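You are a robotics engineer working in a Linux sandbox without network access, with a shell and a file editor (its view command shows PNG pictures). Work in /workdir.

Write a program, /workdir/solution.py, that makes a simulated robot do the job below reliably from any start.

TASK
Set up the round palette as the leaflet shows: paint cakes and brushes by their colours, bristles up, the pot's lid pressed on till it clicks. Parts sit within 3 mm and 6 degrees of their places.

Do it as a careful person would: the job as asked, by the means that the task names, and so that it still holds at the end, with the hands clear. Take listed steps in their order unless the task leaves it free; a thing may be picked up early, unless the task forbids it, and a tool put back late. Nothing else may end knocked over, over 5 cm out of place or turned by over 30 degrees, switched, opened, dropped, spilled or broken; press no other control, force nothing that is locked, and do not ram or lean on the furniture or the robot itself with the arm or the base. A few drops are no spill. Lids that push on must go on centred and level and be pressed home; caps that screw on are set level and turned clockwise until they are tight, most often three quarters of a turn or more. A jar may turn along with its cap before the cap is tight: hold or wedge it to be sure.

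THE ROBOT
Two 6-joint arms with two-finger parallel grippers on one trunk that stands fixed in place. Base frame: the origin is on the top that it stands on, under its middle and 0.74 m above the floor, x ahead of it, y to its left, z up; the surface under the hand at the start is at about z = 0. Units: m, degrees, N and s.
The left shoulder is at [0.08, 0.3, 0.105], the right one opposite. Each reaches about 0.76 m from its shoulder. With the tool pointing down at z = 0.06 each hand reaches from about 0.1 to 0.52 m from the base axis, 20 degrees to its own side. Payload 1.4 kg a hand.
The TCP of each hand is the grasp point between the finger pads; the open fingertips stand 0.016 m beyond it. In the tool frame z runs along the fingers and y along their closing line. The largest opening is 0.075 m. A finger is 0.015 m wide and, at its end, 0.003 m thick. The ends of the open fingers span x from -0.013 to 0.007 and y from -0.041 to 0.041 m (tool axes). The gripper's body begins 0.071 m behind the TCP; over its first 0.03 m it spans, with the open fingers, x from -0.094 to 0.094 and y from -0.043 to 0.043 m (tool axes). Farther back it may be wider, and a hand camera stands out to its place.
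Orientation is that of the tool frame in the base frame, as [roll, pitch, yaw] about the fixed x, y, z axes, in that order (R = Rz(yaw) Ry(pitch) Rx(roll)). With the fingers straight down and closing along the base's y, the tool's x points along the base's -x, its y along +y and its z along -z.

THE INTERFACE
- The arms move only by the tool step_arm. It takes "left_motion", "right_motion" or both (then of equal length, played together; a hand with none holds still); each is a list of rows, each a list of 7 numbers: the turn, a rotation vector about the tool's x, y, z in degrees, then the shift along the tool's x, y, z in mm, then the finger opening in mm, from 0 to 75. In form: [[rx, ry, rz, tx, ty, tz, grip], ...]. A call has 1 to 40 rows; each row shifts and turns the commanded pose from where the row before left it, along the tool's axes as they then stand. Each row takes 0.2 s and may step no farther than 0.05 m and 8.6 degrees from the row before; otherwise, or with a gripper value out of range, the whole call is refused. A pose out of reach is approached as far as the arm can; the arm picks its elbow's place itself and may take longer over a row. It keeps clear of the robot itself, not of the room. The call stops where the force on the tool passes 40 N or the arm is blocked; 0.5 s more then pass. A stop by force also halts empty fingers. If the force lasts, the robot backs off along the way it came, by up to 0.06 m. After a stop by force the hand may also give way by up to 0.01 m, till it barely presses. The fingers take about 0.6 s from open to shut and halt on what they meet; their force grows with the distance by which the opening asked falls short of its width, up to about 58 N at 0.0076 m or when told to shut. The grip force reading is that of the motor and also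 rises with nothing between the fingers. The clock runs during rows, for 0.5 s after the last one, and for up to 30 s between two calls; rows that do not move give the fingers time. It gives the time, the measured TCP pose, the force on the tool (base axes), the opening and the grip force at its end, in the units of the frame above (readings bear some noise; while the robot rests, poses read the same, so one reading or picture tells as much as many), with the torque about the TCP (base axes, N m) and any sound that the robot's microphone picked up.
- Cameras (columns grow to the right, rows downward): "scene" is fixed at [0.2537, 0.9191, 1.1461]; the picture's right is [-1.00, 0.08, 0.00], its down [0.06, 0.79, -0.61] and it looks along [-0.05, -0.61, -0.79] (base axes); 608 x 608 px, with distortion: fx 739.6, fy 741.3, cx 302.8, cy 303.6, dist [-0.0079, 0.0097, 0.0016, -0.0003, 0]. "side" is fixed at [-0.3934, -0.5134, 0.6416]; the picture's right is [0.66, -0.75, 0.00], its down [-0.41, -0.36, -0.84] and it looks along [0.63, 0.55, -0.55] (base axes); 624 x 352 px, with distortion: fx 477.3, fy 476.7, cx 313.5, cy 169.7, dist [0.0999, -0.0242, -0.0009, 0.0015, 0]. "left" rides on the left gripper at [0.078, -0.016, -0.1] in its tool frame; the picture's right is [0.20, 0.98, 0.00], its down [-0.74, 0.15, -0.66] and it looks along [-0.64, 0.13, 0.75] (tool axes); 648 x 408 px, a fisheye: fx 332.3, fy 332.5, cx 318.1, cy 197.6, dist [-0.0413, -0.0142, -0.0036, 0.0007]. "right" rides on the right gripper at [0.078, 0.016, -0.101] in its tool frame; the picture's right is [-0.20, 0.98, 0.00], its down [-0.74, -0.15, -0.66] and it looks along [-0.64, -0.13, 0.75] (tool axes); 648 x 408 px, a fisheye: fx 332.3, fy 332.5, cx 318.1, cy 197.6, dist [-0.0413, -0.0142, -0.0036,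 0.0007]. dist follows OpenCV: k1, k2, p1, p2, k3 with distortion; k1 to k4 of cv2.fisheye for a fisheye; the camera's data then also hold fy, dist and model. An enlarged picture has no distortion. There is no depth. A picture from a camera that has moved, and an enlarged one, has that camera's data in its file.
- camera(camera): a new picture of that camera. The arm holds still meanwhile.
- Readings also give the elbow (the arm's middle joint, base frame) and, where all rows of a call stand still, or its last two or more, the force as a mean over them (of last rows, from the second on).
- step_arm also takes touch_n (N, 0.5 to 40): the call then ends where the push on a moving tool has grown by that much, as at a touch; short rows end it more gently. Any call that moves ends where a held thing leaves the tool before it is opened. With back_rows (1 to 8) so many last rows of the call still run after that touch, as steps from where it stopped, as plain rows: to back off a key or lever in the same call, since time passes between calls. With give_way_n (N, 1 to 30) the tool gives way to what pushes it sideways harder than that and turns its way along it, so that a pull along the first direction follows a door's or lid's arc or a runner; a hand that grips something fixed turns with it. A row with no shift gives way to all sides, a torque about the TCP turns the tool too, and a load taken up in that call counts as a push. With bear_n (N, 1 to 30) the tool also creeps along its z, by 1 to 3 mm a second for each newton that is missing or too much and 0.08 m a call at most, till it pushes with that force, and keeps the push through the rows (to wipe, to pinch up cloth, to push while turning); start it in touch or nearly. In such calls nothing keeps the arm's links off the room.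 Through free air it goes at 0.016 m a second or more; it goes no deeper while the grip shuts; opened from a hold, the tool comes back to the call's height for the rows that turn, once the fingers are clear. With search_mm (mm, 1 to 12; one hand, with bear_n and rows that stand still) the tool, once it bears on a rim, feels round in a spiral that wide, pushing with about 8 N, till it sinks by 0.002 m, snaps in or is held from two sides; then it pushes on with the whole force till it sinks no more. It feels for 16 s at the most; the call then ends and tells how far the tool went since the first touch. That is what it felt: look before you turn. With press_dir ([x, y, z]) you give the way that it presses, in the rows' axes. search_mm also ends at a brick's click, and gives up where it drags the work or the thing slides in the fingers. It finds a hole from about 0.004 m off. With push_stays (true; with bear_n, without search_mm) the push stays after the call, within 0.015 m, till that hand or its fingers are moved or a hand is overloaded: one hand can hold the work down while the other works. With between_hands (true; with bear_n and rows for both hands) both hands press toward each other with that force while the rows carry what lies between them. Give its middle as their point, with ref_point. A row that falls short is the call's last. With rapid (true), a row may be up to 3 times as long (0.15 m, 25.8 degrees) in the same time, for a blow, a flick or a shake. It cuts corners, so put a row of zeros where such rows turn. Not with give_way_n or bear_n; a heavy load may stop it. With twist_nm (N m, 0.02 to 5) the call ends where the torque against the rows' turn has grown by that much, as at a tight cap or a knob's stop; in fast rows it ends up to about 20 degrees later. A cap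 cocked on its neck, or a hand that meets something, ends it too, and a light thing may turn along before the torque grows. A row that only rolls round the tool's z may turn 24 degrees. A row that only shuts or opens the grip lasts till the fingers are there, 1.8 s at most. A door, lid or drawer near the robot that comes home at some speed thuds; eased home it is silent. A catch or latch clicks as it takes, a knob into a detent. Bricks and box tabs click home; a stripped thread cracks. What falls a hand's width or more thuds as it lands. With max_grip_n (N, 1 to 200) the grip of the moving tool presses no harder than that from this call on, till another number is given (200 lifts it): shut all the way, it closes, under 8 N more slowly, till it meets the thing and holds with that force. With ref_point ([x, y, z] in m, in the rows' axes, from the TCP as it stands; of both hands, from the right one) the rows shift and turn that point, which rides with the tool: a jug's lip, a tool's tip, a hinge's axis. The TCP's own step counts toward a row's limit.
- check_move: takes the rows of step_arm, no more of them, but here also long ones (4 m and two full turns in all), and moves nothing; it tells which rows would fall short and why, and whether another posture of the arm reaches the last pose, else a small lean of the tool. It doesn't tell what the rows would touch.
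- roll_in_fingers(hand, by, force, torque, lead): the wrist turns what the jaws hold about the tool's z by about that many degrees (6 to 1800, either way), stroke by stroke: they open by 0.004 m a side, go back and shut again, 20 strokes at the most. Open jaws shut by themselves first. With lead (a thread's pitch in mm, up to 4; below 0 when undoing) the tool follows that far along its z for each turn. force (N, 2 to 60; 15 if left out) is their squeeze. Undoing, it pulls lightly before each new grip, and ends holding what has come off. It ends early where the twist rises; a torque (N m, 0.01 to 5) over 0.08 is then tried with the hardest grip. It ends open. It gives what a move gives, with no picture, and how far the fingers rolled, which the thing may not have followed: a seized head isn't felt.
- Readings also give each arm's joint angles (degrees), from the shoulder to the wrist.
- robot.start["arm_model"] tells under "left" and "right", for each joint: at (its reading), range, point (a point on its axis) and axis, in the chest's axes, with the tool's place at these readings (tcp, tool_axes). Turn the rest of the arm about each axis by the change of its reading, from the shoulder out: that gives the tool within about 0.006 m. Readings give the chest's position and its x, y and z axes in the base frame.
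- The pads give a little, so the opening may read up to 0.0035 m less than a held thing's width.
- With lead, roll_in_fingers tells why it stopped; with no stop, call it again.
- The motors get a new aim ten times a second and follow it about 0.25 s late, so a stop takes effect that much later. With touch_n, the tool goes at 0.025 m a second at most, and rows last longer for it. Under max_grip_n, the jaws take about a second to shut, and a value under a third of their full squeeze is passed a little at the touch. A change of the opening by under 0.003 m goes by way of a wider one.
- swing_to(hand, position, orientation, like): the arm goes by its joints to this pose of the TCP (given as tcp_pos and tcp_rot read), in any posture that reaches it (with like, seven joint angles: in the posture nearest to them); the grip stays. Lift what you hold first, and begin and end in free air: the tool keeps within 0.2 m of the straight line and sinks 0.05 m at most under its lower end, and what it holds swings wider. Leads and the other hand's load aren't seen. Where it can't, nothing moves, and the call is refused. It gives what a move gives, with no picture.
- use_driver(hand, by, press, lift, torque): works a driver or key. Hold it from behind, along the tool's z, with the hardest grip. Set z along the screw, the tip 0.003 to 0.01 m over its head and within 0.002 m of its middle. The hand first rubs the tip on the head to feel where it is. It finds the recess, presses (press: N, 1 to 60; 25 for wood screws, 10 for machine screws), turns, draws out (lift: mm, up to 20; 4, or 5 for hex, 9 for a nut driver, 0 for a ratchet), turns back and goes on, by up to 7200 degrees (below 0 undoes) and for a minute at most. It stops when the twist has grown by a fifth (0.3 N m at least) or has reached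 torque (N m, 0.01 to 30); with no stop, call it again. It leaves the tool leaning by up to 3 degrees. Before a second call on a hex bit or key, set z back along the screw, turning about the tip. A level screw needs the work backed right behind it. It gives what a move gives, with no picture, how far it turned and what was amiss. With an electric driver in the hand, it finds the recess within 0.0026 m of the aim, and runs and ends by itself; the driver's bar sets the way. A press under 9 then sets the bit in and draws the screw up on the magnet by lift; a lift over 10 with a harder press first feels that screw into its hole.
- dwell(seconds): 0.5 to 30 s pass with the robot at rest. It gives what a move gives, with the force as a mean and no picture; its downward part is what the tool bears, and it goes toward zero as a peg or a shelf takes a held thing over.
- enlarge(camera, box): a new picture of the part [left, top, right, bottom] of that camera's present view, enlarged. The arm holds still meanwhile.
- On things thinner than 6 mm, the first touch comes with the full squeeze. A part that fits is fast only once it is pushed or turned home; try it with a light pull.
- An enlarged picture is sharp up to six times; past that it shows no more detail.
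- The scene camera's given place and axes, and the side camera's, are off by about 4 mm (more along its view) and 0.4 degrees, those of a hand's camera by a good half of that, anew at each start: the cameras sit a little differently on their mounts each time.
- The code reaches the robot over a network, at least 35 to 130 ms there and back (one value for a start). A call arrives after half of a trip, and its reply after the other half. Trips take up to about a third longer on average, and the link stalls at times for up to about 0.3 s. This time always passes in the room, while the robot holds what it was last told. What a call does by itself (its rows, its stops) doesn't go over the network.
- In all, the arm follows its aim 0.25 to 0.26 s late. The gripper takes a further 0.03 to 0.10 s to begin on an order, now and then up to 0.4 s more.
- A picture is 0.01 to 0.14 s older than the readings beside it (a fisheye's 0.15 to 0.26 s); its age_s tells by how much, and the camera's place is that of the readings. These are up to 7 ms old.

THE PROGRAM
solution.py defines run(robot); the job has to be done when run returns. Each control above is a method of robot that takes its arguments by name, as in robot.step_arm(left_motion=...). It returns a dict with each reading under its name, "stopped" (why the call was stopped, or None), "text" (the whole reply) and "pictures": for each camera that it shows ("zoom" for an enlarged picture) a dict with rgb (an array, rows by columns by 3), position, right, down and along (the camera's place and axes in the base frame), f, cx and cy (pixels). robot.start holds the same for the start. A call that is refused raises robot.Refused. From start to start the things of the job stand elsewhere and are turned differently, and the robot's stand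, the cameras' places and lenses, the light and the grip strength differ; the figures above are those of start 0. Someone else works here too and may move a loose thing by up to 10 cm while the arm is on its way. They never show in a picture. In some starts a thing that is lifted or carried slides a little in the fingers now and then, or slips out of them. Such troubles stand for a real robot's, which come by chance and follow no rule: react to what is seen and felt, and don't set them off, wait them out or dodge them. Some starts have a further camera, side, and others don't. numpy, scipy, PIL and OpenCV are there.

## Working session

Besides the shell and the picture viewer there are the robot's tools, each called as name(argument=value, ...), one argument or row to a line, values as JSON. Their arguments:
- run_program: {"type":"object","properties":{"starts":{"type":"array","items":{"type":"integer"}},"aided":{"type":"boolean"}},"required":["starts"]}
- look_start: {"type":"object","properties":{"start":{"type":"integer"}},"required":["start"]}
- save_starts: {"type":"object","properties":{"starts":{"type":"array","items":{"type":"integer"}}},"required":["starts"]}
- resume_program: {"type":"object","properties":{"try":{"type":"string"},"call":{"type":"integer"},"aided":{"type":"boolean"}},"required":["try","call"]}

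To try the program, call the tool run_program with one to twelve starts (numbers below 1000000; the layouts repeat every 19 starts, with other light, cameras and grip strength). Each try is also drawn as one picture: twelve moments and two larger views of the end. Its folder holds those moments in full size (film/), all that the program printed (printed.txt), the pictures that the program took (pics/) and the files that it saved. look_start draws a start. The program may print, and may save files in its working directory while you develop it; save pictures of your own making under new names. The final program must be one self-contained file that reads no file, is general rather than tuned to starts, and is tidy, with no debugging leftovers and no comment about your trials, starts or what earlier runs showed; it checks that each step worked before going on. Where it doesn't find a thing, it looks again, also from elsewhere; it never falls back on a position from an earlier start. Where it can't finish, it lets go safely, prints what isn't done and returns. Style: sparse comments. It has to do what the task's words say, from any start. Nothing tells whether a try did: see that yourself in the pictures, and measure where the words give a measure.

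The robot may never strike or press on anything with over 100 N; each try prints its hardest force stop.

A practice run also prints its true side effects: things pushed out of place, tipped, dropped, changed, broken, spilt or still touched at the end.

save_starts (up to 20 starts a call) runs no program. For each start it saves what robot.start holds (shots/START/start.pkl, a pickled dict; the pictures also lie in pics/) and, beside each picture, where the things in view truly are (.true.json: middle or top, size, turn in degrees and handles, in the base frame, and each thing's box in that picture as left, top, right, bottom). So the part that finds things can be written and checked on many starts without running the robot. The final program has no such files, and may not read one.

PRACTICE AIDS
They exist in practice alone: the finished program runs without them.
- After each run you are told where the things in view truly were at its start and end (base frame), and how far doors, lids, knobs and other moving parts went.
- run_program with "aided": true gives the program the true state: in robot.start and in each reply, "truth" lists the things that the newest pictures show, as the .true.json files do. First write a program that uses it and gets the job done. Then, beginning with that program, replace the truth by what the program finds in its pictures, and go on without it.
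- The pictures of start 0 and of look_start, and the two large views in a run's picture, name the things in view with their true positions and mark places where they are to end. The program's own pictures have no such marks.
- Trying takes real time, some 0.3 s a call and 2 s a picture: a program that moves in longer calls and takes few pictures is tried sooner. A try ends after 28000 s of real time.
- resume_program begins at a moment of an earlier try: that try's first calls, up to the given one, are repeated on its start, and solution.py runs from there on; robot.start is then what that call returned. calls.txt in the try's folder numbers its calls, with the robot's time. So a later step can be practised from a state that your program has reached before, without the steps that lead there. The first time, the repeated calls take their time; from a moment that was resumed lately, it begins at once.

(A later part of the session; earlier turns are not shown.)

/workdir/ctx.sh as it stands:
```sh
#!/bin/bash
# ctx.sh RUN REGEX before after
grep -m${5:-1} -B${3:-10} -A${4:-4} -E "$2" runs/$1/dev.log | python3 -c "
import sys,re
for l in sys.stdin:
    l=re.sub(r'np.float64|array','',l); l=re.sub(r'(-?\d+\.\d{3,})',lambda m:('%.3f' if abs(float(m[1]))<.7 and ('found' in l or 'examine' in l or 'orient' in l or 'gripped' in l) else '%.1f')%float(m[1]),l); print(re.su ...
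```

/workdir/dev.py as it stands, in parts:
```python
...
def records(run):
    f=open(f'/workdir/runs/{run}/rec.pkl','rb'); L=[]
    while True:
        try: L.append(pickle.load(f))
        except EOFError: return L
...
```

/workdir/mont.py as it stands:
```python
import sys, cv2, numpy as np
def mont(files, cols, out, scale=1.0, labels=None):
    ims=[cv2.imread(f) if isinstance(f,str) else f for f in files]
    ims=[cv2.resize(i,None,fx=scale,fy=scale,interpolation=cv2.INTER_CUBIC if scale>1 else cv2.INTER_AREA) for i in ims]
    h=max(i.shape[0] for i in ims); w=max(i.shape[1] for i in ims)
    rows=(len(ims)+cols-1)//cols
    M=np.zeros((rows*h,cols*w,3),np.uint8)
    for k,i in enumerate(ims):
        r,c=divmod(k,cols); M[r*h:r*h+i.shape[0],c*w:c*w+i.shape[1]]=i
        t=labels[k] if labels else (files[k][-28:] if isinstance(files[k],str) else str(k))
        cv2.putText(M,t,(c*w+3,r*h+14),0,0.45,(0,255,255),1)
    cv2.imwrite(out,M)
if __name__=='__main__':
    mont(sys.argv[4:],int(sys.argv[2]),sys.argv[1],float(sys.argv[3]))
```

run_program(
  starts=[0,2,9,12,15,18,20,25],
  aided=true,
)

```text
start 0: the program ran to its end; ended at 1961 s after 1000 calls; force stops 3, the hardest at 46 N; side effects: none; picture: runs/016_start0/film.png
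truly, at the start (base frame, m): paint cake middle [0.3, -0.258, 0.02], turned 51.0 degrees; paint cake middle [0.154, -0.194, 0.008], turned -7.0 degrees; paint cake middle [0.226, -0.178, 0.02], turned -90.0 degrees; paint cake middle [0.164, 0.434, 0.016], turned 141.0 degrees; paint cake middle [0.281, 0.48, 0.008], turned -66.0 degrees; paint cake middle [0.244, 0.225, 0.02], turned 76.0 degrees; paint cake middle [0.294, 0.263, 0.02], turned -90.0 degrees; paint cake middle [0.327, -0.158, 0.02], turned -55.0 degrees; paint cake middle [0.161, 0.257, 0.014], turned 134.0 degrees; paint cake middle [0.132, 0.371, 0.008], turned 119.0 degrees; paint cake middle [0.294, 0.214, 0.02], turned 104.0 degrees; paint cake middle [0.274, 0.353, 0.02], turned -161.0 degrees; round brush middle [0.287, -0.352, 0.028], turned -90.0 degrees; round brush middle [0.287, -0.398, 0.028], turned -90.0 degrees; round brush middle [0.287, -0.306, 0.028], turned -90.0 degrees; rinsing pot middle [0.433, 0.26, 0.04], turned 26.0 degrees
truly, at the end (base frame, m): paint cake middle [0.433, -0.16, 0.032], turned -103.0 degrees; paint cake middle [0.492, -0.141, 0.032], turned 42.0 degrees; paint cake middle [0.516, -0.075, 0.017], turned -1.0 degrees; paint cake middle [0.498, -0.239, 0.032], turned -179.0 degrees; paint cake middle [0.466, -0.277, 0.032], turned 157.0 degrees; paint cake middle [0.418, -0.294, 0.032], turned -24.0 degrees; paint cake middle [0.368, -0.284, 0.032], turned 52.0 degrees; paint cake middle [0.329, -0.251, 0.032], turned -176.0 degrees; paint cake middle [0.313, -0.203, 0.032], turned 127.0 degrees; paint cake middle [0.322, -0.154, 0.032], turned -163.0 degrees; paint cake middle [0.517, 0.039, 0.016], turned 180.0 degrees; paint cake middle [0.435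, -0.134, 0.039], turned 164.0 degrees; round brush middle [0.47, -0.348, 0.025], turned -179.0 degrees; round brush middle [0.377, -0.236, 0.099], turned -60.0 degrees; round brush middle [0.352, -0.215, 0.099], turned -84.0 degrees; rinsing pot middle [0.446, -0.251, 0.072], turned 164.0 degrees
green cake: it has been moved
green cake: injected drop
dish: injected drop
lid: injected drop
blue brush: injected drop
blue brush: the fingers did not get round it
blue brush: stopped in row 4 (right hand): the force on the tool passed its limit at 44 N (the readings are from after the stop); the commanded pose is now the measured one
blue brush: the fingers did not get round it
blue brush: stopped in row 3 (right hand): the force on the tool passed its limit at 46 N (the readings are from after the stop); the commanded pose is now the measured one
blue brush: the fingers did not get round it
blue brush: stopped in row 5 (right hand): the force on the tool passed its limit at 44 N (the readings are from after the stop); the commanded pose is now the measured one
yellow brush: injected drop
yellow brush: stopped in row 10 (right hand): the held thing left the tool; the commanded pose is now the measured one
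yellow brush: it is not where it was
yellow brush: it is nowhere to be seen
yellow brush: it is nowhere to be seen
yellow brush: it is nowhere to be seen
yellow brush: it is not where it was
yellow brush: it is not where it was
red cake: it has been moved
red cake: there is no way to grasp it
red cake: it has been shifted
red cake: there is no way to grasp it
red cake: there is no way to grasp it
red cake: there is no way to grasp it
red cake: there is no way to grasp it
orange cake: it has been moved
orange cake: it has been moved
yellow cake: it has been moved
yellow cake: it has been moved
yellow cake: the fingers did not get round it
yellow cake: it has been moved
yellow cake: it has been moved
CAPPED
calls 1001 t 1960.5 real 2830 cpu 278

start 2: the program ran to its end; ended at 1817 s after 870 calls; force stops 0; side effects: none; picture: runs/016_start2/film.png
truly, at the start (base frame, m): paint cake middle [0.295, -0.443, 0.02], turned -90.0 degrees; paint cake middle [0.161, -0.445, 0.014], turned 75.0 degrees; paint cake middle [0.243, -0.426, 0.02], turned -105.0 degrees; paint cake middle [0.209, 0.179, 0.02], turned 88.0 degrees; paint cake middle [0.289, 0.222, 0.02], turned -149.0 degrees; paint cake middle [0.126, -0.044, 0.008], turned -154.0 degrees; paint cake middle [0.313, 0.065, 0.02], turned 170.0 degrees; paint cake middle [0.341, -0.425, 0.02], turned -177.0 degrees; paint cake middle [0.141, 0.054, 0.008], turned -59.0 degrees; paint cake middle [0.178, 0.121, 0.02], turned -178.0 degrees; paint cake middle [0.272, -0.016, 0.02], turned -96.0 degrees; paint cake middle [0.307, 0.116, 0.02], turned -73.0 degrees; round brush middle [0.287, -0.552, 0.028], turned -90.0 degrees; round brush middle [0.287, -0.598, 0.028], turned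 -90.0 degrees; round brush middle [0.287, -0.506, 0.028], turned -90.0 degrees; rinsing pot middle [0.377, 0.039, 0.04], turned 29.0 degrees
truly, at the end (base frame, m): paint cake middle [0.292, -0.097, 0.032], turned -110.0 degrees; paint cake middle [0.342, -0.097, 0.032], turned -129.0 degrees; paint cake middle [0.386, -0.123, 0.032], turned 5.0 degrees; paint cake middle [0.411, -0.166, 0.032], turned 48.0 degrees; paint cake middle [0.412, -0.217, 0.032], turned -11.0 degrees; paint cake middle [0.386, -0.262, 0.032], turned 166.0 degrees; paint cake middle [0.342, -0.286, 0.032], turned -40.0 degrees; paint cake middle [0.292, -0.286, 0.032], turned -148.0 degrees; paint cake middle [0.247, -0.261, 0.032], turned -99.0 degrees; paint cake middle [0.222, -0.217, 0.032], turned -59.0 degrees; paint cake middle [0.222, -0.167, 0.032], turned 174.0 degrees; paint cake middle [0.248, -0.123, 0.032], turned 59.0 degrees; round brush middle [0.535, -0.267, 0.006], turned 175.0 degrees; round brush middle [0.316, -0.244, 0.099], turned -19.0 degrees; round brush middle [0.285, -0.244, 0.099], turned -26.0 degrees; rinsing pot middle [0.349, -0.177, 0.052], turned -51.0 degrees
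orange cake: injected drop
white cake: it has been moved
pot: injected drop
lid: injected drop
blue brush: injected drop
blue brush: there is no way to grasp it
blue brush: there is no way to grasp it
blue brush: there is no way to grasp it
blue brush: there is no way to grasp it
blue brush: there is no way to grasp it
blue brush: there is no way to grasp it
red brush: injected drop
blue brush: there is no way to grasp it
blue brush: there is no way to grasp it
blue brush: there is no way to grasp it
blue brush: there is no way to grasp it
blue brush: there is no way to grasp it
blue brush: it is not where it was
blue brush: it is nowhere to be seen
blue brush: it is nowhere to be seen
blue brush: it is nowhere to be seen
blue brush: it is nowhere to be seen
blue brush: it is nowhere to be seen
blue brush: it is nowhere to be seen
blue brush: it is nowhere to be seen
Not done: blue brush
calls 870 t 1816.6 real 2462 cpu 196

start 9: the program ran to its end; ended at 1940 s after 982 calls; force stops 1, the hardest at 53 N; side effects: none; picture: runs/016_start9/film.png
truly, at the start (base frame, m): paint cake middle [0.307, -0.126, 0.02], turned -30.0 degrees; paint cake middle [0.16, -0.182, 0.014], turned -92.0 degrees; paint cake middle [0.163, -0.105, 0.015], turned 146.0 degrees; paint cake middle [0.204, 0.475, 0.02], turned -71.0 degrees; paint cake middle [0.373, 0.445, 0.02], turned 21.0 degrees; paint cake middle [0.24, 0.291, 0.02], turned 8.0 degrees; paint cake middle [0.294, 0.363, 0.02], turned -90.0 degrees; paint cake middle [0.297, -0.077, 0.02], turned -90.0 degrees; paint cake middle [0.206, 0.342, 0.02], turned 76.0 degrees; paint cake middle [0.161, 0.425, 0.014], turned 102.0 degrees; paint cake middle [0.296, 0.295, 0.02], turned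 -90.0 degrees; paint cake middle [0.314, 0.427, 0.02], turned 127.0 degrees; round brush middle [0.287, -0.252, 0.028], turned -90.0 degrees; round brush middle [0.287, -0.298, 0.028], turned -90.0 degrees; round brush middle [0.287, -0.206, 0.028], turned -90.0 degrees; rinsing pot middle [0.471, 0.318, 0.04], turned 77.0 degrees
truly, at the end (base frame, m): paint cake middle [0.316, 0.084, 0.032], turned 10.0 degrees; paint cake middle [0.359, 0.059, 0.032], turned -23.0 degrees; paint cake middle [0.383, 0.014, 0.032], turned -158.0 degrees; paint cake middle [0.384, -0.037, 0.032], turned -168.0 degrees; paint cake middle [0.357, -0.08, 0.032], turned -129.0 degrees; paint cake middle [0.313, -0.105, 0.032], turned -34.0 degrees; paint cake middle [0.263, -0.104, 0.032], turned 19.0 degrees; paint cake middle [0.219, -0.078, 0.032], turned 89.0 degrees; paint cake middle [0.194, -0.033, 0.032], turned -175.0 degrees; paint cake middle [0.195, 0.018, 0.032], turned 70.0 degrees; paint cake middle [0.221, 0.061, 0.032], turned 89.0 degrees; paint cake middle [0.266, 0.085, 0.032], turned 36.0 degrees; round brush middle [0.297, -0.054, 0.03], turned 44.0 degrees; round brush middle [0.263, -0.054, 0.099], turned -77.0 degrees; round brush middle [0.234, -0.038, 0.099], turned -79.0 degrees; rinsing pot middle [0.326, -0.025, 0.055], turned 28.0 degrees
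pink cake: it has been moved
orange cake: no clear way
black cake: injected drop
black cake: it is nowhere to be seen
dish: injected drop
lid: injected drop
blue brush: injected drop
blue brush: stopped in row 5 (right hand): the held thing left the tool; the commanded pose is now the measured one
blue brush: the fingers did not get round it
blue brush: the fingers did not get round it
blue brush: the fingers did not get round it
blue brush: the fingers did not get round it
blue brush: stopped in row 5 (right hand): the force on the tool passed its limit at 53 N (the readings are from after the stop); the commanded pose is now the measured one
blue brush: the fingers did not get round it
yellow brush: the palette is not in sight
yellow brush: injected drop
blue brush: there is no way to grasp it
blue brush: there is no way to grasp it
blue brush: there is no way to grasp it
blue brush: there is no way to grasp it
blue brush: there is no way to grasp it
blue brush: there is no way to grasp it
blue brush: there is no way to grasp it
blue brush: there is no way to grasp it
blue brush: there is no way to grasp it
blue brush: there is no way to grasp it
blue brush: there is no way to grasp it
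blue brush: there is no way to grasp it
blue brush: there is no way to grasp it
Not done: blue brush
calls 982 t 1940.5 real 2785 cpu 282

start 12: the program ran to its end; ended at 1424 s after 728 calls; force stops 0; side effects: none; picture: runs/016_start12/film.png
truly, at the start (base frame, m): paint cake middle [0.307, -0.328, 0.02], turned -71.0 degrees; paint cake middle [0.211, -0.343, 0.02], turned -21.0 degrees; paint cake middle [0.142, -0.243, 0.008], turned 15.0 degrees; paint cake middle [0.252, 0.308, 0.02], turned 160.0 degrees; paint cake middle [0.326, 0.368, 0.008], turned 1.0 degrees; paint cake middle [0.177, 0.109, 0.02], turned 146.0 degrees; paint cake middle [0.335, 0.134, 0.02], turned -144.0 degrees; paint cake middle [0.297, -0.277, 0.02], turned -90.0 degrees; paint cake middle [0.229, 0.16, 0.02], turned -90.0 degrees; paint cake middle [0.191, 0.225, 0.02], turned 164.0 degrees; paint cake middle [0.273, 0.088, 0.02], turned -176.0 degrees; paint cake middle [0.324, 0.228, 0.02], turned 165.0 degrees; round brush middle [0.287, -0.452, 0.028], turned -90.0 degrees; round brush middle [0.287, -0.498, 0.028], turned -90.0 degrees; round brush middle [0.287, -0.406, 0.028], turned -90.0 degrees; rinsing pot middle [0.477, 0.095, 0.04], turned -164.0 degrees
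truly, at the end (base frame, m): paint cake middle [0.292, 0.003, 0.032], turned -10.0 degrees; paint cake middle [0.343, 0.003, 0.032], turned -164.0 degrees; paint cake middle [0.387, -0.022, 0.032], turned 175.0 degrees; paint cake middle [0.412, -0.067, 0.032], turned -90.0 degrees; paint cake middle [0.412, -0.117, 0.032], turned -139.0 degrees; paint cake middle [0.386, -0.161, 0.032], turned -25.0 degrees; paint cake middle [0.342, -0.186, 0.032], turned -154.0 degrees; paint cake middle [0.292, -0.186, 0.032], turned -130.0 degrees; paint cake middle [0.248, -0.161, 0.032], turned 30.0 degrees; paint cake middle [0.223, -0.117, 0.032], turned -26.0 degrees; paint cake middle [0.222, -0.066, 0.032], turned 4.0 degrees; paint cake middle [0.248, -0.023, 0.032], turned -54.0 degrees; round brush middle [0.349, -0.145, 0.099], turned -28.0 degrees; round brush middle [0.521, -0.266, 0.006], turned 0.0 degrees; round brush middle [0.285, -0.144, 0.099], turned -95.0 degrees; rinsing pot middle [0.35, -0.079, 0.052], turned 176.0 degrees
red cake: the hand would meet the arm's base
yellow cake: injected drop
dish: injected drop
dish: stopped in row 3 (left hand): the held thing left the tool; the commanded pose is now the measured one
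lid: injected drop
blue brush: injected drop
yellow brush: injected drop
yellow brush: there is no way to grasp it
yellow brush: there is no way to grasp it
yellow brush: there is no way to grasp it
yellow brush: there is no way to grasp it
yellow brush: there is no way to grasp it
yellow brush: there is no way to grasp it
yellow brush: there is no way to grasp it
yellow brush: there is no way to grasp it
yellow brush: there is no way to grasp it
yellow brush: there is no way to grasp it
yellow brush: there is no way to grasp it
yellow brush: there is no way to grasp it
yellow brush: there is no way to grasp it
yellow brush: there is no way to grasp it
yellow brush: there is no way to grasp it
yellow brush: there is no way to grasp it
yellow brush: there is no way to grasp it
yellow brush: there is no way to grasp it
yellow brush: there is no way to grasp it
Not done: yellow brush
calls 728 t 1423.9 real 1949 cpu 125

start 15: the program ran to its end; ended at 1941 s after 1000 calls; force stops 1, the hardest at 40 N; side effects: pa brush red is still touched; picture: runs/016_start15/film.png
truly, at the start (base frame, m): paint cake middle [0.295, -0.443, 0.02], turned -90.0 degrees; paint cake middle [0.229, -0.443, 0.02], turned -90.0 degrees; paint cake middle [0.226, -0.378, 0.02], turned -90.0 degrees; paint cake middle [0.163, 0.19, 0.015], turned 129.0 degrees; paint cake middle [0.308, 0.219, 0.02], turned 56.0 degrees; paint cake middle [0.189, -0.028, 0.02], turned 35.0 degrees; paint cake middle [0.245, 0.054, 0.02], turned 126.0 degrees; paint cake middle [0.344, -0.42, 0.02], turned -94.0 degrees; paint cake middle [0.178, 0.043, 0.02], turned 7.0 degrees; paint cake middle [0.182, 0.091, 0.02], turned 15.0 degrees; paint cake middle [0.339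, -0.001, 0.02], turned 98.0 degrees; paint cake middle [0.254, 0.135, 0.02], turned -95.0 degrees; round brush middle [0.287, -0.552, 0.028], turned -90.0 degrees; round brush middle [0.287, -0.598, 0.028], turned -90.0 degrees; round brush middle [0.287, -0.506, 0.028], turned -90.0 degrees; rinsing pot middle [0.381, 0.058, 0.04], turned -173.0 degrees
truly, at the end (base frame, m): paint cake middle [0.326, -0.193, 0.032], turned -43.0 degrees; paint cake middle [0.374, -0.212, 0.032], turned -120.0 degrees; paint cake middle [0.404, -0.252, 0.032], turned 69.0 degrees; paint cake middle [0.413, -0.302, 0.032], turned 46.0 degrees; paint cake middle [0.393, -0.35, 0.032], turned 105.0 degrees; paint cake middle [0.354, -0.38, 0.032], turned 43.0 degrees; paint cake middle [0.304, -0.388, 0.032], turned 45.0 degrees; paint cake middle [0.257, -0.369, 0.032], turned 85.0 degrees; paint cake middle [0.225, -0.329, 0.032], turned -55.0 degrees; paint cake middle [0.217, -0.28, 0.032], turned -26.0 degrees; paint cake middle [0.236, -0.233, 0.032], turned -19.0 degrees; paint cake middle [0.275, -0.2, 0.032], turned 35.0 degrees; round brush middle [0.316, 0.065, 0.018], turned -131.0 degrees; round brush middle [0.426, -0.435, 0.018], turned 144.0 degrees; round brush middle [0.391, 0.1, 0.041], turned -150.0 degrees; rinsing pot middle [0.343, -0.24, 0.056], turned -155.0 degrees
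orange cake: injected drop
grey cake: it has been moved
pot: injected drop
lid: injected drop
blue brush: injected drop
blue brush: something is in the way
blue brush: the palette is not in sight
blue brush: the palette is not in sight
blue brush: the palette is not in sight
blue brush: the palette is not in sight
blue brush: the palette is not in sight
blue brush: the palette is not in sight
yellow brush: injected drop
yellow brush: the palette is not in sight
yellow brush: the palette is not in sight
yellow brush: the palette is not in sight
yellow brush: the palette is not in sight
yellow brush: the palette is not in sight
yellow brush: the palette is not in sight
red brush: the palette is not in sight
red brush: something is in the way
red brush: the palette is not in sight
red brush: the palette is not in sight
CAPPED
calls 1001 t 1940.7 real 2699 cpu 186

start 18: the program ran to its end; ended at 1835 s after 905 calls; force stops 1, the hardest at 40 N; side effects: none; picture: runs/016_start18/film.png
truly, at the start (base frame, m): paint cake middle [0.295, -0.343, 0.02], turned -90.0 degrees; paint cake middle [0.241, -0.325, 0.02], turned 145.0 degrees; paint cake middle [0.238, -0.264, 0.02], turned 138.0 degrees; paint cake middle [0.179, 0.26, 0.02], turned 9.0 degrees; paint cake middle [0.33, 0.319, 0.02], turned -159.0 degrees; paint cake middle [0.226, 0.094, 0.02], turned -90.0 degrees; paint cake middle [0.293, 0.14, 0.02], turned 165.0 degrees; paint cake middle [0.317, -0.255, 0.02], turned -8.0 degrees; paint cake middle [0.152, 0.12, 0.008], turned 179.0 degrees; paint cake middle [0.183, 0.187, 0.02], turned 175.0 degrees; paint cake middle [0.319, 0.073, 0.02], turned 131.0 degrees; paint cake middle [0.297, 0.228, 0.02], turned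 -90.0 degrees; round brush middle [0.287, -0.452, 0.028], turned -90.0 degrees; round brush middle [0.287, -0.498, 0.028], turned -90.0 degrees; round brush middle [0.287, -0.406, 0.028], turned -90.0 degrees; rinsing pot middle [0.406, 0.171, 0.04], turned 154.0 degrees
truly, at the end (base frame, m): paint cake middle [0.323, -0.028, 0.032], turned -23.0 degrees; paint cake middle [0.374, -0.031, 0.032], turned -48.0 degrees; paint cake middle [0.416, -0.059, 0.032], turned -155.0 degrees; paint cake middle [0.439, -0.104, 0.032], turned 174.0 degrees; paint cake middle [0.435, -0.154, 0.032], turned 98.0 degrees; paint cake middle [0.408, -0.197, 0.032], turned 95.0 degrees; paint cake middle [0.362, -0.219, 0.032], turned -84.0 degrees; paint cake middle [0.312, -0.216, 0.032], turned -1.0 degrees; paint cake middle [0.269, -0.188, 0.032], turned 135.0 degrees; paint cake middle [0.247, -0.143, 0.032], turned -9.0 degrees; paint cake middle [0.25, -0.092, 0.032], turned -73.0 degrees; paint cake middle [0.277, -0.051, 0.032], turned 47.0 degrees; round brush middle [0.371, -0.177, 0.099], turned -26.0 degrees; round brush middle [0.339, -0.176, 0.099], turned 112.0 degrees; round brush middle [0.308, -0.174, 0.099], turned -100.0 degrees; rinsing pot middle [0.376, -0.111, 0.052], turned 111.0 degrees
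purple cake: injected drop
dish: injected drop
lid: injected drop
yellow brush: injected drop
yellow brush: something is in the way
yellow brush: it has slid too far in the fingers
red brush: injected drop
red brush: stopped in row 12 (right hand): the held thing left the tool; the commanded pose is now the measured one
red brush: it is nowhere to be seen
red brush: it is nowhere to be seen
red brush: it is nowhere to be seen
red brush: it is nowhere to be seen
red brush: it is nowhere to be seen
red brush: it is nowhere to be seen
The palette is set up.
calls 905 t 1834.5 real 2529 cpu 189

start 20: the program ran to its end; ended at 1743 s after 898 calls; force stops 0; side effects: none; picture: runs/016_start20/film.png
truly, at the start (base frame, m): paint cake middle [0.292, -0.46, 0.02], turned -63.0 degrees; paint cake middle [0.161, -0.446, 0.014], turned -66.0 degrees; paint cake middle [0.238, -0.397, 0.02], turned -5.0 degrees; paint cake middle [0.25, 0.279, 0.008], turned -33.0 degrees; paint cake middle [0.28, 0.207, 0.02], turned -44.0 degrees; paint cake middle [0.162, 0.03, 0.015], turned -68.0 degrees; paint cake middle [0.294, 0.063, 0.02], turned -90.0 degrees; paint cake middle [0.297, -0.377, 0.02], turned -90.0 degrees; paint cake middle [0.184, 0.081, 0.02], turned 180.0 degrees; paint cake middle [0.145, 0.167, 0.008], turned -58.0 degrees; paint cake middle [0.296, -0.005, 0.02], turned -90.0 degrees; paint cake middle [0.297, 0.128, 0.02], turned -90.0 degrees; round brush middle [0.287, -0.552, 0.028], turned -90.0 degrees; round brush middle [0.287, -0.598, 0.028], turned -90.0 degrees; round brush middle [0.287, -0.506, 0.028], turned -90.0 degrees; rinsing pot middle [0.389, 0.065, 0.04], turned -57.0 degrees
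truly, at the end (base frame, m): paint cake middle [0.291, -0.097, 0.032], turned 7.0 degrees; paint cake middle [0.342, -0.098, 0.032], turned 81.0 degrees; paint cake middle [0.386, -0.123, 0.032], turned 65.0 degrees; paint cake middle [0.411, -0.167, 0.032], turned -64.0 degrees; paint cake middle [0.412, -0.218, 0.032], turned -53.0 degrees; paint cake middle [0.342, -0.286, 0.032], turned -180.0 degrees; paint cake middle [0.291, -0.286, 0.032], turned -90.0 degrees; paint cake middle [0.248, -0.261, 0.032], turned -50.0 degrees; paint cake middle [0.222, -0.218, 0.032], turned 43.0 degrees; paint cake middle [0.222, -0.167, 0.032], turned 180.0 degrees; paint cake middle [0.248, -0.123, 0.032], turned 27.0 degrees; round brush middle [0.349, -0.244, 0.099], turned -26.0 degrees; round brush middle [0.317, -0.243, 0.099], turned 1.0 degrees; round brush middle [0.333, -0.224, 0.037], turned 80.0 degrees; rinsing pot middle [0.348, -0.177, 0.052], turned -69.0 degrees; mixing dish middle [0.276, -0.179, 0.033], turned 157.0 degrees
teal cake: injected drop
dish: stopped in row 8 (left hand): the held thing left the tool; the commanded pose is now the measured one
lid: injected drop
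yellow brush: injected drop
yellow brush: the fingers did not get round it
yellow brush: the fingers did not get round it
yellow brush: there is no way to grasp it
yellow brush: the fingers did not get round it
yellow brush: stopped in row 7 (right hand): the held thing left the tool; the commanded pose is now the measured one
red brush: injected drop
red brush: there is no way to grasp it
red brush: there is no way to grasp it
red brush: there is no way to grasp it
red brush: there is no way to grasp it
red brush: there is no way to grasp it
red brush: there is no way to grasp it
red brush: there is no way to grasp it
red brush: there is no way to grasp it
red brush: there is no way to grasp it
red brush: there is no way to grasp it
red brush: there is no way to grasp it
red brush: there is no way to grasp it
red brush: there is no way to grasp it
red brush: there is no way to grasp it
red brush: there is no way to grasp it
red brush: there is no way to grasp it
red brush: there is no way to grasp it
red brush: there is no way to grasp it
red brush: there is no way to grasp it
Not done: red brush
calls 898 t 1742.5 real 2475 cpu 201

start 25: the program ran to its end; ended at 1342 s after 712 calls; force stops 0; side effects: none; picture: runs/016_start25/film.png
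truly, at the start (base frame, m): paint cake middle [0.295, -0.343, 0.02], turned -90.0 degrees; paint cake middle [0.229, -0.343, 0.02], turned -90.0 degrees; paint cake middle [0.2, -0.295, 0.02], turned 72.0 degrees; paint cake middle [0.208, 0.271, 0.02], turned -128.0 degrees; paint cake middle [0.307, 0.345, 0.02], turned -137.0 degrees; paint cake middle [0.128, 0.067, 0.008], turned -98.0 degrees; paint cake middle [0.32, 0.167, 0.02], turned -141.0 degrees; paint cake middle [0.345, -0.313, 0.02], turned 2.0 degrees; paint cake middle [0.148, 0.196, 0.008], turned -92.0 degrees; paint cake middle [0.131, 0.247, 0.008], turned -101.0 degrees; paint cake middle [0.296, 0.095, 0.02], turned -90.0 degrees; paint cake middle [0.297, 0.228, 0.02], turned -90.0 degrees; round brush middle [0.287, -0.452, 0.028], turned -90.0 degrees; round brush middle [0.287, -0.498, 0.028], turned -90.0 degrees; round brush middle [0.287, -0.406, 0.028], turned -90.0 degrees; rinsing pot middle [0.378, 0.083, 0.04], turned -101.0 degrees
truly, at the end (base frame, m): paint cake middle [0.3, -0.089, 0.032], turned 14.0 degrees; paint cake middle [0.35, -0.086, 0.032], turned -38.0 degrees; paint cake middle [0.395, -0.108, 0.032], turned -94.0 degrees; paint cake middle [0.424, -0.15, 0.032], turned 26.0 degrees; paint cake middle [0.427, -0.2, 0.032], turned -144.0 degrees; paint cake middle [0.404, -0.246, 0.032], turned -75.0 degrees; paint cake middle [0.362, -0.274, 0.032], turned -107.0 degrees; paint cake middle [0.311, -0.277, 0.032], turned -165.0 degrees; paint cake middle [0.266, -0.255, 0.032], turned -19.0 degrees; paint cake middle [0.239, -0.213, 0.032], turned 73.0 degrees; paint cake middle [0.235, -0.162, 0.032], turned -96.0 degrees; paint cake middle [0.258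, -0.116, 0.032], turned 73.0 degrees; round brush middle [0.366, -0.231, 0.099], turned -2.0 degrees; round brush middle [0.334, -0.233, 0.099], turned -111.0 degrees; round brush middle [0.302, -0.235, 0.099], turned -132.0 degrees; rinsing pot middle [0.362, -0.165, 0.052], turned -106.0 degrees
orange cake: it has been moved
orange cake: injected drop
pot: injected drop
lid: injected drop
yellow brush: injected drop
yellow brush: the palette is not in sight
red brush: injected drop
The palette is set up.
calls 712 t 1342.1 real 1897 cpu 128
```

```bash
cd /workdir && python3 - <<'E'
from dev import *
for run in sorted(r for r in os.listdir('runs') if r[:3] in('012','014','015','016')):
    L=records(run)
    for n,(nm,k,r) in enumerate(L):
        if isinstance(r,dict) and r.get('stopped') and 'left the tool' in r['stopped']:
            h='left' if 'left_motion' in k else 'right'
            print(run,n,[(m,L[m][1][h+'_motion'][-1][-1].__round__(),L[m][2][h+'_gripper_width'],L[m][2][h+'_finger_force'],L[m][2]['t']) for m in range(n-2,n+2) if h+'_motion' in L[m][1]],r.get('heard'))
E
for s in 25 18; do echo == $s; ./ctx.sh 016_start$s "INJECT DROP yellow brush" 4 24; done
```

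```text
015_start3 925 [(923, 0, 0.0408, 21.6, 2401.1), (924, 50, 0.0519, 16.5, 2402.8), (925, 50, 0.0515, 5.2, 2404.0), (926, 50, 0.0498, 0.1, 2406.0)] None
016_start0 650 [(648, 0, 0.0106, 27.8, 1226.5), (649, 0, 0.0106, 27.9, 1227.2), (650, 0, 0.0, 44.7, 1229.9), (651, 0, 0.0, 44.7, 1230.6)] None
016_start12 392 [(390, 0, 0.0518, 26.2, 781.9), (391, 0, 0.0518, 26.3, 782.8), (392, 0, 0.0409, 24.2, 784.5), (393, 0, 0.0409, 23.8, 785.3)] None
016_start18 668 [(666, 0, 0.0108, 25.4, 1235.4), (667, 0, 0.0108, 25.7, 1236.2), (668, 0, 0.004, 0.3, 1239.3), (669, 0, 0.0, 31.9, 1240.1)] None
016_start20 416 [(416, 0, 0.0078, 0.0, 788.9), (417, 0, 0.0, 0.1, 789.6)] None
016_start20 702 [(700, 0, 0.0108, 23.7, 1327.1), (701, 0, 0.0108, 23.5, 1328.1), (702, 0, 0.001, 0.0, 1330.8), (703, 0, 0.001, 0.1, 1331.6)] None
016_start9 731 [(730, 0, 0.011, 23.6, 1455.2), (731, 0, 0.0, 5.4, 1456.6), (732, 0, 0.0, 5.2, 1457.4)] None
== 25
 off [0.0 -2.1 46.5] call 550
 held 0.89 [0.9 0.3 1.3 -0.0 1.6 0.0] 0.0
 palette 0.95 58 [0.6 -1.0 0.3 -0.0 -0.1 -0.2]
 off [-0.3 -0.5 37.4] call 552
INJECT DROP yellow brush at [0.3 -0.1 0.1] call 553
 width 0.0
SETBACK yellow brush injected drop call 555
 held 0.84 [6.4 0.3 12.5 0.0 -20.1 -0.1] 0.0
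 lower -0.0 [0.4 -0.5 -2.7 ] [-3.2 -2.9 -0.2]
unfound yellow brush (([0.294, 0.197, -0.005]), 'tilt 98') ['-0.16'] 1
unfound yellow brush (([0.298, 0.198, -0.004]), 'tilt 85') ['-0.15', '-0.15'] 1
unfound yellow brush (([0.227, 0.256, 0.011]), 'tilt 70') ['-0.16'] 1
unfound yellow brush False [] 1
unfound yellow brush (([0.410, -0.311, 0.020]), 'tilt 69') ['-0.50'] 1
unfound yellow brush (([0.184, 0.253, 0.025]), 'tilt 95') ['0.18'] 1
unfound yellow brush (([0.325, 0.153, 0.025]), 'tilt 76') ['0.46'] 1
unfound yellow brush (([0.180, 0.300, 0.012]), 'tilt 94') ['0.07'] 1
unfound yellow brush (([0.301, 0.198, 0.025]), 'tilt 65') ['0.03', '-0.06'] 1
unfound yellow brush False [] 1
unfound yellow brush False [] 1
unfound yellow brush False [] 1
unfound yellow brush False [] 1
unfound yellow brush False [] 1
unfound yellow brush (([0.264, -0.410, 0.023 ]), 'tilt 78') ['0.19'] 1
found yellow brush (([0.299, 0.191, 0.018 ]), 'tilt 90') ['0.51', '0.30', '0.14', '-0.12'] 14
 examine yellow brush 0.66 colour 0.2 [0.299 0.192 0.018] 90.0
===== yellow brush call 596 cost 28 ('left', True, 0.0, ([-36., 29., 98., 72., -9., 22.]), ([-76., 28., 97., 9., -58., -42.]))
 confirm yellow brush 0.76 colour 0.1 [0.0 -0.06 0.4] 0.1
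 confirm yellow brush 0.75 colour 0.3 [-0.7 -0.3 0.3] 0.7
== 18
 off [2.5 -1.2 44.9] call 538
 held 0.91 [0.4 0.3 -0.4 -0.0 0.1 0.1] 0.0
 palette 0.96 57 [-0.4 -0.2 0.5 0.0 -0.2 -0.1]
 off [-0.3 -0.1 39.1] call 540
INJECT DROP yellow brush at [0.3 -0.1 0.1] call 541
 width 0.0
SETBACK yellow brush injected drop call 543
 held 0.00 [-0. 0. -0. -0. 0. 0.] 0.0
 lower 37.4 [5.4 -7.7 40.0] [0.4 -3.1 15. ]
 lower 31.0 [3.7 -5.6 36.7] [1.5 -6.8 15.5]
SETBACK yellow brush something is in the way call 549
 held 0.00 [0. 0. -0. 0. 0. 0.] 0.0
 lower 4.4 [-4.4 4.8 1.0 ] [-3. -5.5 18.7]
 lower -0.0 [-0.7 6.5 -1.9] [-1.1 -4.3 16.3]
STOPPED call 555 stopped in row 1 (right hand): the force on the tool passed its limit at 40 N (the readings are from after the stop); the commanded p
unfound yellow brush (([0.344, 0.178, 0.007]), 'tilt 96') ['0.10'] 1
unfound yellow brush (([0.437, 0.173, 0.030]), 'tilt 84') ['-0.08', '-0.05', '0.19'] 1
found yellow brush (([0.376, 0.168, 0.023]), 'tilt 91') ['0.60', '0.12'] 1
 examine yellow brush 0.57 colour 0.1 [0.376 0.173 0.018 ] 90.0
found yellow brush (([0.376, 0.173, 0.018 ]), 'tilt 90') ['0.55', '0.24', '-0.04'] 2
===== yellow brush call 567 cost 92 ('left', False, 0.0, ([-20., 27., 93., 60., 1., -16.]), ([-16., 12., 113., 55., 0., 2.]))
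 confirm yellow brush 0.79 colour 0.2 [0.9 -0.0 -0.7] 0.2
 confirm yellow brush 0.81 colour 0.1 [0.3 -0.3 -0.1] 0.1
 lower 7.9 [1.3 -0.8 7.3] [-0.4 0.9 0.7]
 lower -0.0 [-0.7 0.7 0.6] [0.1 -0.7 0.8]
 gripped 0.011 [-0.481 0.565 0.348] [0.6 -0.3 -0.7]
 held 0.85 [0.6 0.3 0.9 -0.0 -0.3 -0.1] 0.0
 held 0.86 [0.1 0.4 0.2 -0.0 -0.1 -0.1] 0.0
 lower 12.8 [1.4 1.0 12.2] [-0.2 -0.7 0.8]
```

```bash
cd /workdir && ./ctx.sh 016_start20 "STOPPED call 416" 10 8;  echo; ./ctx.sh 016_start20 "STOPPED call 702" 14 6; echo; ./ctx.sh 016_start18 "STOPPED call 668" 8 5; echo; ./ctx.sh 016_start0 "STOPPED call 650" 8 3; grep -h "INJECT PLAN" runs/016_start20/dev.log
```

```text
 seated purple cake 0.77 30 [0.5 0.4 -0.0] tilt 0.2 colour 0.4 call 399
 examine dish 0.73 colour 0.9 [0.410 0.251 0.021] 37.3
===== dish call 404 cost 34 ('left', True, 0.1, ([6., 22., 102., 58., 12., -83.]), ([-68., 48., 54., 56., -12., -26.]))
 confirm dish 0.65 colour 0.7 [1.2 -0.2 -0.1] 0.8
 confirm dish 0.73 colour 0.9 [0.0 0.5 -0.3] 0.2
 lower 7.5 [0.2 0.2 9.1] [-0.4 0.5 0.1]
 lower -0.0 [0.5 0.4 -0.3] [0.7 -0.5 0.9]
 gripped 0.041 [1.7 0.318 -0.9] [-1.7 0.1 -0.2]
 held 0.72 [0.2 0.3 1.0 0.0 -1.3 -0.0] 0.0
 check palette 0.98 47 [-0.1 0.0 0.0]
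STOPPED call 416 stopped in row 8 (left hand): the held thing left the tool; the commanded pose is now the measured one
SETBACK dish stopped in row 8 (left hand): the held thing left the tool; the commanded pose is now the measured one call 416
found dish (([0.408, 0.257, 0.014]), 'tilt 25') ['0.74'] 1
 examine dish 0.74 colour 1.7 [0.408 0.257 0.018] 26.1
 orient dish [0.015 0.015] call 426
===== dish call 426 cost 36 ('left', True, 0.1, ([1., 20., 103., 58., 1., -88.]), ([-64., 50., 51., 59., 13., 33.]))
 confirm dish 0.77 colour 0.7 [0.8 0.1 -0.3] 0.8
 confirm dish 0.81 colour 1.0 [0.1 0.3 -0.3] 0.1
 lower 5.9 [-0.3 0.1 6.0] [1.2 -0.5 1. ]

===== yellow brush call 682 cost 235 ('right', False, 0.0, ([-1., 36., 85., 76., 4., -9.]), ([62., 50., 57., 64., 16., -105.]))
 confirm yellow brush 0.83 colour 0.4 [-0.9 -0.8 -0.1] 0.3
 confirm yellow brush 0.86 colour 0.6 [0.0 -0.4 -0.1] 0.4
 lower 4.0 [-0.7 0.2 7.4] [4.4 1.6 10.4]
 lower -0.0 [-1.5 0.2 5.4] [7.3 0.4 19.3]
SETBACK yellow brush the fingers did not get round it call 688
 examine yellow brush 0.55 colour 0.1 [0.393 -0.319 0.018 ] 90.0
found yellow brush (([0.393, -0.319, 0.018]), 'tilt 90') ['0.54', '0.22', '0.27'] 2
===== yellow brush call 693 cost 135 ('right', False, 0.0, ([-1., 30., 90., 65., 1., -10.]), ([62., 52., 50., 74., 5., -105.]))
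 confirm yellow brush 0.71 colour 0.2 [-0.9 -0.0 -0.2] 0.2
 confirm yellow brush 0.76 colour 0.3 [-0.2 -1.0 -0.2] 0.1
 lower 5.6 [0.4 0.5 5.6] [-0.3 0.3 -0.2]
 lower -0.0 [-0.1 -0.1 -0.4] [-0.8 0.1 1. ]
 gripped 0.011 [0.203 -0.663 -1.4] [0.7 -0.3 0.4]
STOPPED call 702 stopped in row 7 (right hand): the held thing left the tool; the commanded pose is now the measured one
SETBACK yellow brush stopped in row 7 (right hand): the held thing left the tool; the commanded pose is now the measured one call 702
unfound yellow brush (([0.390, -0.320, 0.019 ]), 'tilt 93') ['0.54', '0.33'] 1
unfound yellow brush False [] 1
unfound yellow brush False [] 1
unfound yellow brush (([0.224, 0.225, 0.023]), 'tilt 89') ['0.07'] 1
unfound yellow brush (([0.391 , -0.314, -0.002]), 'tilt 95') ['0.02'] 1

 held 0.92 [0.3 0.7 0.3 -0.0 -0.1 0.1] 0.0
 check palette 0.97 202 [0.0 -0.1 0.0]
 held 0.92 [-0.1 0.5 0.0 -0.0 -0.1 0.1] 0.0
 palette 0.96 38 [0.4 -0.4 0.8 0.0 -0.1 -0.1]
 off [-1.4 -2.3 44.8] call 663
INJECT DROP red brush at [0.3 -0.2 0.1] call 664
 width 0.0
SETBACK red brush injected drop call 666
STOPPED call 668 stopped in row 12 (right hand): the held thing left the tool; the commanded pose is now the measured one
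SETBACK red brush stopped in row 12 (right hand): the held thing left the tool; the commanded pose is now the measured one call 668
unfound red brush False [] 1
unfound red brush (([0.294, -0.138, 0.036 ]), 'tilt 90') ['0.19'] 1
unfound red brush (([0.294, -0.136, 0.037]), 'tilt 86') ['0.16'] 1
unfound red brush (([0.293, -0.137, 0.036]), 'tilt 87') ['0.22'] 1

 lower 6.4 [0.4 -0.1 7.3] [0.1 0.2 -0.1]
 lower -0.0 [-0.9 -0.3 -0.5] [-0.5 0.4 0.7]
 gripped 0.011 [-0.9 -0.323 -0.690] [-1.6 -0.1 0. ]
 held 0.90 [0.3 -0.8 0.4 0.1 0.0 -0.2] 0.0
 check palette 0.61 225 [7.2 -116.0 -25.4]
INJECT DROP yellow brush at [0.3 -0.2 0.1] call 646
 width 0.0
SETBACK yellow brush injected drop call 648
STOPPED call 650 stopped in row 10 (right hand): the held thing left the tool; the commanded pose is now the measured one
SETBACK yellow brush stopped in row 10 (right hand): the held thing left the tool; the commanded pose is now the measured one call 650
unfound yellow brush False [] 1
unfound yellow brush (([0.315 , -0.245, 0.025]), 'tilt 105') ['0.25', '0.10'] 1
INJECT PLAN {'teal cake': (1, 0.9774126282836125), 'dish': (2, 1.0274567003517858), 'lid': (2, 0.9703350831921752), 'red brush': (2, 0.9148038143956403), 'yellow brush': (2, 0.7625961086295081), '': 0}
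```

```bash
cd /workdir; grep -h "check palette" runs/01[245]_*/dev.log | awk -F'[][]' '{split($2,a," "); if (a[1]*a[1]+a[2]*a[2]>4) print}' | head; echo ---; ./ctx.sh 016_start15 "INJECT DROP blue" 0 30 | grep -v unfound; echo ---;  ./ctx.sh 016_start9 "INJECT DROP blue" 0 64 | grep -v unfound
```

```text
  check palette 0.04 12 [ -23.3746 -110.2616   23.5533]
  check palette 0.26 17 [34.0976 22.7866 11.9317]
  check palette 0.05 20 [110.4273 -92.5385  30.1908]
  check palette 0.05 6 [-45.479   66.1868  39.8274]
---
INJECT DROP blue brush at [0.3 -0.2 0.1 ] call 551
 width 0.0
SETBACK blue brush injected drop call 553
 held 0.00 [0. 0. 0. 0. -0. -0.] 0.0
 lower 31.2 [-12.8 -6.2 34.8] [-5.2 -4.9 13.7]
SETBACK blue brush something is in the way call 558
 held 0.01 [-0.0 1.3 0.1 -0.0 -0.0 0.0] 0.0
 lower 17.6 [10.8 6.4 17.7] [-2.9 -4.5 14.1]
 lower 8.7 [9.8 6.6 10.5] [0. -1.3 15.4]
 lower -0.0 [7.6 7.1 2.5] [-0.7 -0.5 16.7]
STOPPED call 565 stopped in row 1 (right hand): the force on the tool passed its limit at 40 N (the readings are from after the stop); the commanded p
found blue brush (([0.373, 0.036, 0.018]), 'tilt 90') ['0.85'] 1
 examine blue brush 0.88 colour 0.2 [0.372 0.034 0.018] 90.0
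===== blue brush call 575 cost 32 ('right', True, 0.0, ([31., 42., 78., 58., -29., 91.]), ([13., -40., 158., 0., 4., 3.]))
 confirm blue brush 0.91 colour 0.4 [1.0 -0.7 0.4 ] 0.2
 confirm blue brush 0.84 colour 0.4 [-0.2 0.3 -0.2] 0.1
 lower 6.0 [-1.6 0.1 8.0 ] [0.2 -0.3 0.2]
 lower -0.0 [-0.2 0.4 0.0] [-0.4 0. 0.2]
 gripped 0.011 [0.587 0.8 -0.173] [-0.9 0.1 -0.4]
 held 0.91 [0.2 0.5 0.7 0.0 -0.0 -0.1] 0.0
 check palette 0.21 39 [16.2 -116.6 -22.6]
 held 0.89 [-1.6 0.3 0.3 0.1 -0.2 -0.1] 0.0
 palette 0.07 2 [-0.2 2.2 0.5 -0.1 -0.0 0.1]
 check palette 0.26 38 [12.2 -113.9 -21.0 ]
 check palette 0.03 0 [28.2 -96.2 -25.5]
SETBACK blue brush the palette is not in sight call 591
 held 0.91 [1.1 0.2 0.7 0.0 0.1 -0.0] 0.0
 lower 12.6 [-0.1 -0.4 11.3 ] [2. 0.9 -0.3]
 lower 2.3 [0.5 0.4 3.3] [0.3 -0.5 0.5]
 lower -0.0 [-0.5 0.4 -0.8] [2.5 1.1 0.5]
---
INJECT DROP blue brush at [0.4 0.1 0.1] call 723
 width 0.0
SETBACK blue brush injected drop call 725
 held 0.03 [-0.0 0.2 0.0 -0.0 -0.0 0.0] 0.0
 lower 44.2 [-8.7 -2.6 41.1] [-4.6 -0.2 14.6]
STOPPED call 731 stopped in row 5 (right hand): the held thing left the tool; the commanded pose is now the measured one
SETBACK blue brush stopped in row 5 (right hand): the held thing left the tool; the commanded pose is now the measured one call 731
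found blue brush (([0.327, -0.072, 0.026]), 'tilt 98') ['0.62', '-1.21'] 1
 examine blue brush 0.84 colour 0.8 [0.326 -0.072 0.028] 90.0
===== blue brush call 740 cost 23 ('right', True, 0.0, ([57., 24., 102., 61., 20., -76.]), ([59., 8., 132., -24., 26., 13.]))
 confirm blue brush 0.71 colour 0.6 [0.7 0.5 0.4] 0.2
 confirm blue brush 0.75 colour 0.6 [-0.1 -1.3 -0.3] 0.2
 lower 20.8 [-1.8 -8.5 27.1] [-11.2 2.7 28.3]
SETBACK blue brush the fingers did not get round it call 745
 examine blue brush 0.58 colour 0.6 [0.328 -0.073 0.028] 90.0
found blue brush (([0.328, -0.073, 0.028]), 'tilt 90') ['0.51'] 2
===== blue brush call 750 cost 21 ('right', True, 0.0, ([22., 29., 95., 67., -22., 66.]), ([59., 8., 132., -24., 26., 13.]))
 confirm blue brush 0.75 colour 0.6 [-1.8 0.9 0.4 ] 0.1
 confirm blue brush 0.81 colour 0.8 [-0.7 0.3 0.5] 0.1
 lower 5.6 [2.5 4.8 9.3] [3.3 -0.4 3.9]
SETBACK blue brush the fingers did not get round it call 755
 examine blue brush 0.81 colour 0.3 [0.326 -0.072 0.028] 90.0
===== blue brush call 760 cost 48 ('right', True, 0.0, ([57., 24., 102., 61., 20., -76.]), ([59., 8., 132., -24., 26., 13.]))
 confirm blue brush 0.77 colour 0.6 [1.3 -0.2 0.2 ] 0.3
 confirm blue brush 0.77 colour 0.6 [-0.3 -1.7 -0.2 ] 0.5
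 lower 21.1 [-2.6 -8.4 26.1] [-13.2 1.3 32.8]
SETBACK blue brush the fingers did not get round it call 765
 examine blue brush 0.63 colour 1.1 [0.327 -0.073 0.028] 90.0
===== blue brush call 770 cost 45 ('right', True, 0.0, ([20., 33., 92., 70., -29., 62.]), ([61., 11., 120., -2., 34., 25.]))
 confirm blue brush 0.83 colour 0.5 [-1.2 0.6 0.0] 0.1
 confirm blue brush 0.89 colour 0.5 [-1.0 1.5 0.1] 0.4
 lower 19.3 [-5.8 4.5 27.0] [8.6 -7.1 21.1]
SETBACK blue brush the fingers did not get round it call 775
 examine blue brush 0.79 colour 0.6 [0.319 -0.067 0.028] 90.0
===== blue brush call 780 cost 74 ('right', True, 0.0, ([59., 25., 101., 62., 19., -74.]), ([59., 8., 132., -24., 26., 13.]))
 confirm blue brush 0.82 colour 0.5 [0.8 -1.4 0.3] 0.3
STOPPED call 783 stopped in row 5 (right hand): the force on the tool passed its limit at 53 N (the readings are from after the stop); the commanded p
SETBACK blue brush stopped in row 5 (right hand): the force on the tool passed its limit at 53 N (the readings are from after the stop); the commanded
===== blue brush call 783 cost 85 ('left', False, 0.0, ([-56., 40., 68., 60., -2., -7.]), ([23., 7., 118., 57., -14., -94.]))
 confirm blue brush 0.72 colour 1.0 [-0.9 1.7 0.1] 0.4
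 confirm blue brush 0.73 colour 1.2 [0.8 1.8 -0.4] 0.3
 lower 10.8 [1.4 -7.6 18.2] [-0.4 -5.3 19.3]
SETBACK blue brush the fingers did not get round it call 789
 examine yellow brush 0.86 colour 0.5 [0.271 -0.294 0.028] 90.0
===== yellow brush call 795 cost 38 ('right', True, 0.0, ([-0., 22., 107., 75., -1., 0.]), ([68., 8., 130., -15., 42., 24.]))
 confirm yellow brush 0.87 colour 0.2 [-1.1 0.4 0.3] 0.1
 confirm yellow brush 0.87 colour 0.3 [-0.0 -0.2 0.4] 0.2
 lower 6.8 [0.6 0.0 6.7] [0.9 -0.1 -0.4]
 lower -0.0 [0.0 0.3 1.3] [0.4 0.1 -0.3]
 gripped 0.011 [-0.059 0.504 -0.626] [-0.4 0. 0.3]
 held 0.89 [-0.2 0.0 0.8 -0.0 -0.2 0.0] 0.0
 check palette 0.04 6 [-37.8 78.0 -23.8 ]
 check palette 0.07 10 [-78.1 58.5 6.1]
 held 0.90 [-1.0 0.1 0.2 0.1 -0.0 -0.3] 0.0
 palette 0.05 2 [-0.5 1.53 -0.4 0.0 -0.0 -0.0]
 check palette 0.04 6 [-35.9 67.7 -28.0]
 check palette 0.06 10 [-66.5 63.2 2.9]
 check palette 0.00 0 [9.0 -102.0 -42.0 ]
SETBACK yellow brush the palette is not in sight call 812
INJECT DROP yellow brush at [0.3 0.1 0.1] call 814
 width 0.0
SETBACK yellow brush injected drop call 816
 lower 26.3 [2.4 1.6 33.7] [-0.4 -0.1 5. ]
found yellow brush (([0.324 , 0.064, 0.077]), 'tilt 1') ['0.77'] 1
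 palette 0.02 4 [-1.6 -1.8 0.6 -0.0 0.0 -0.0]
```

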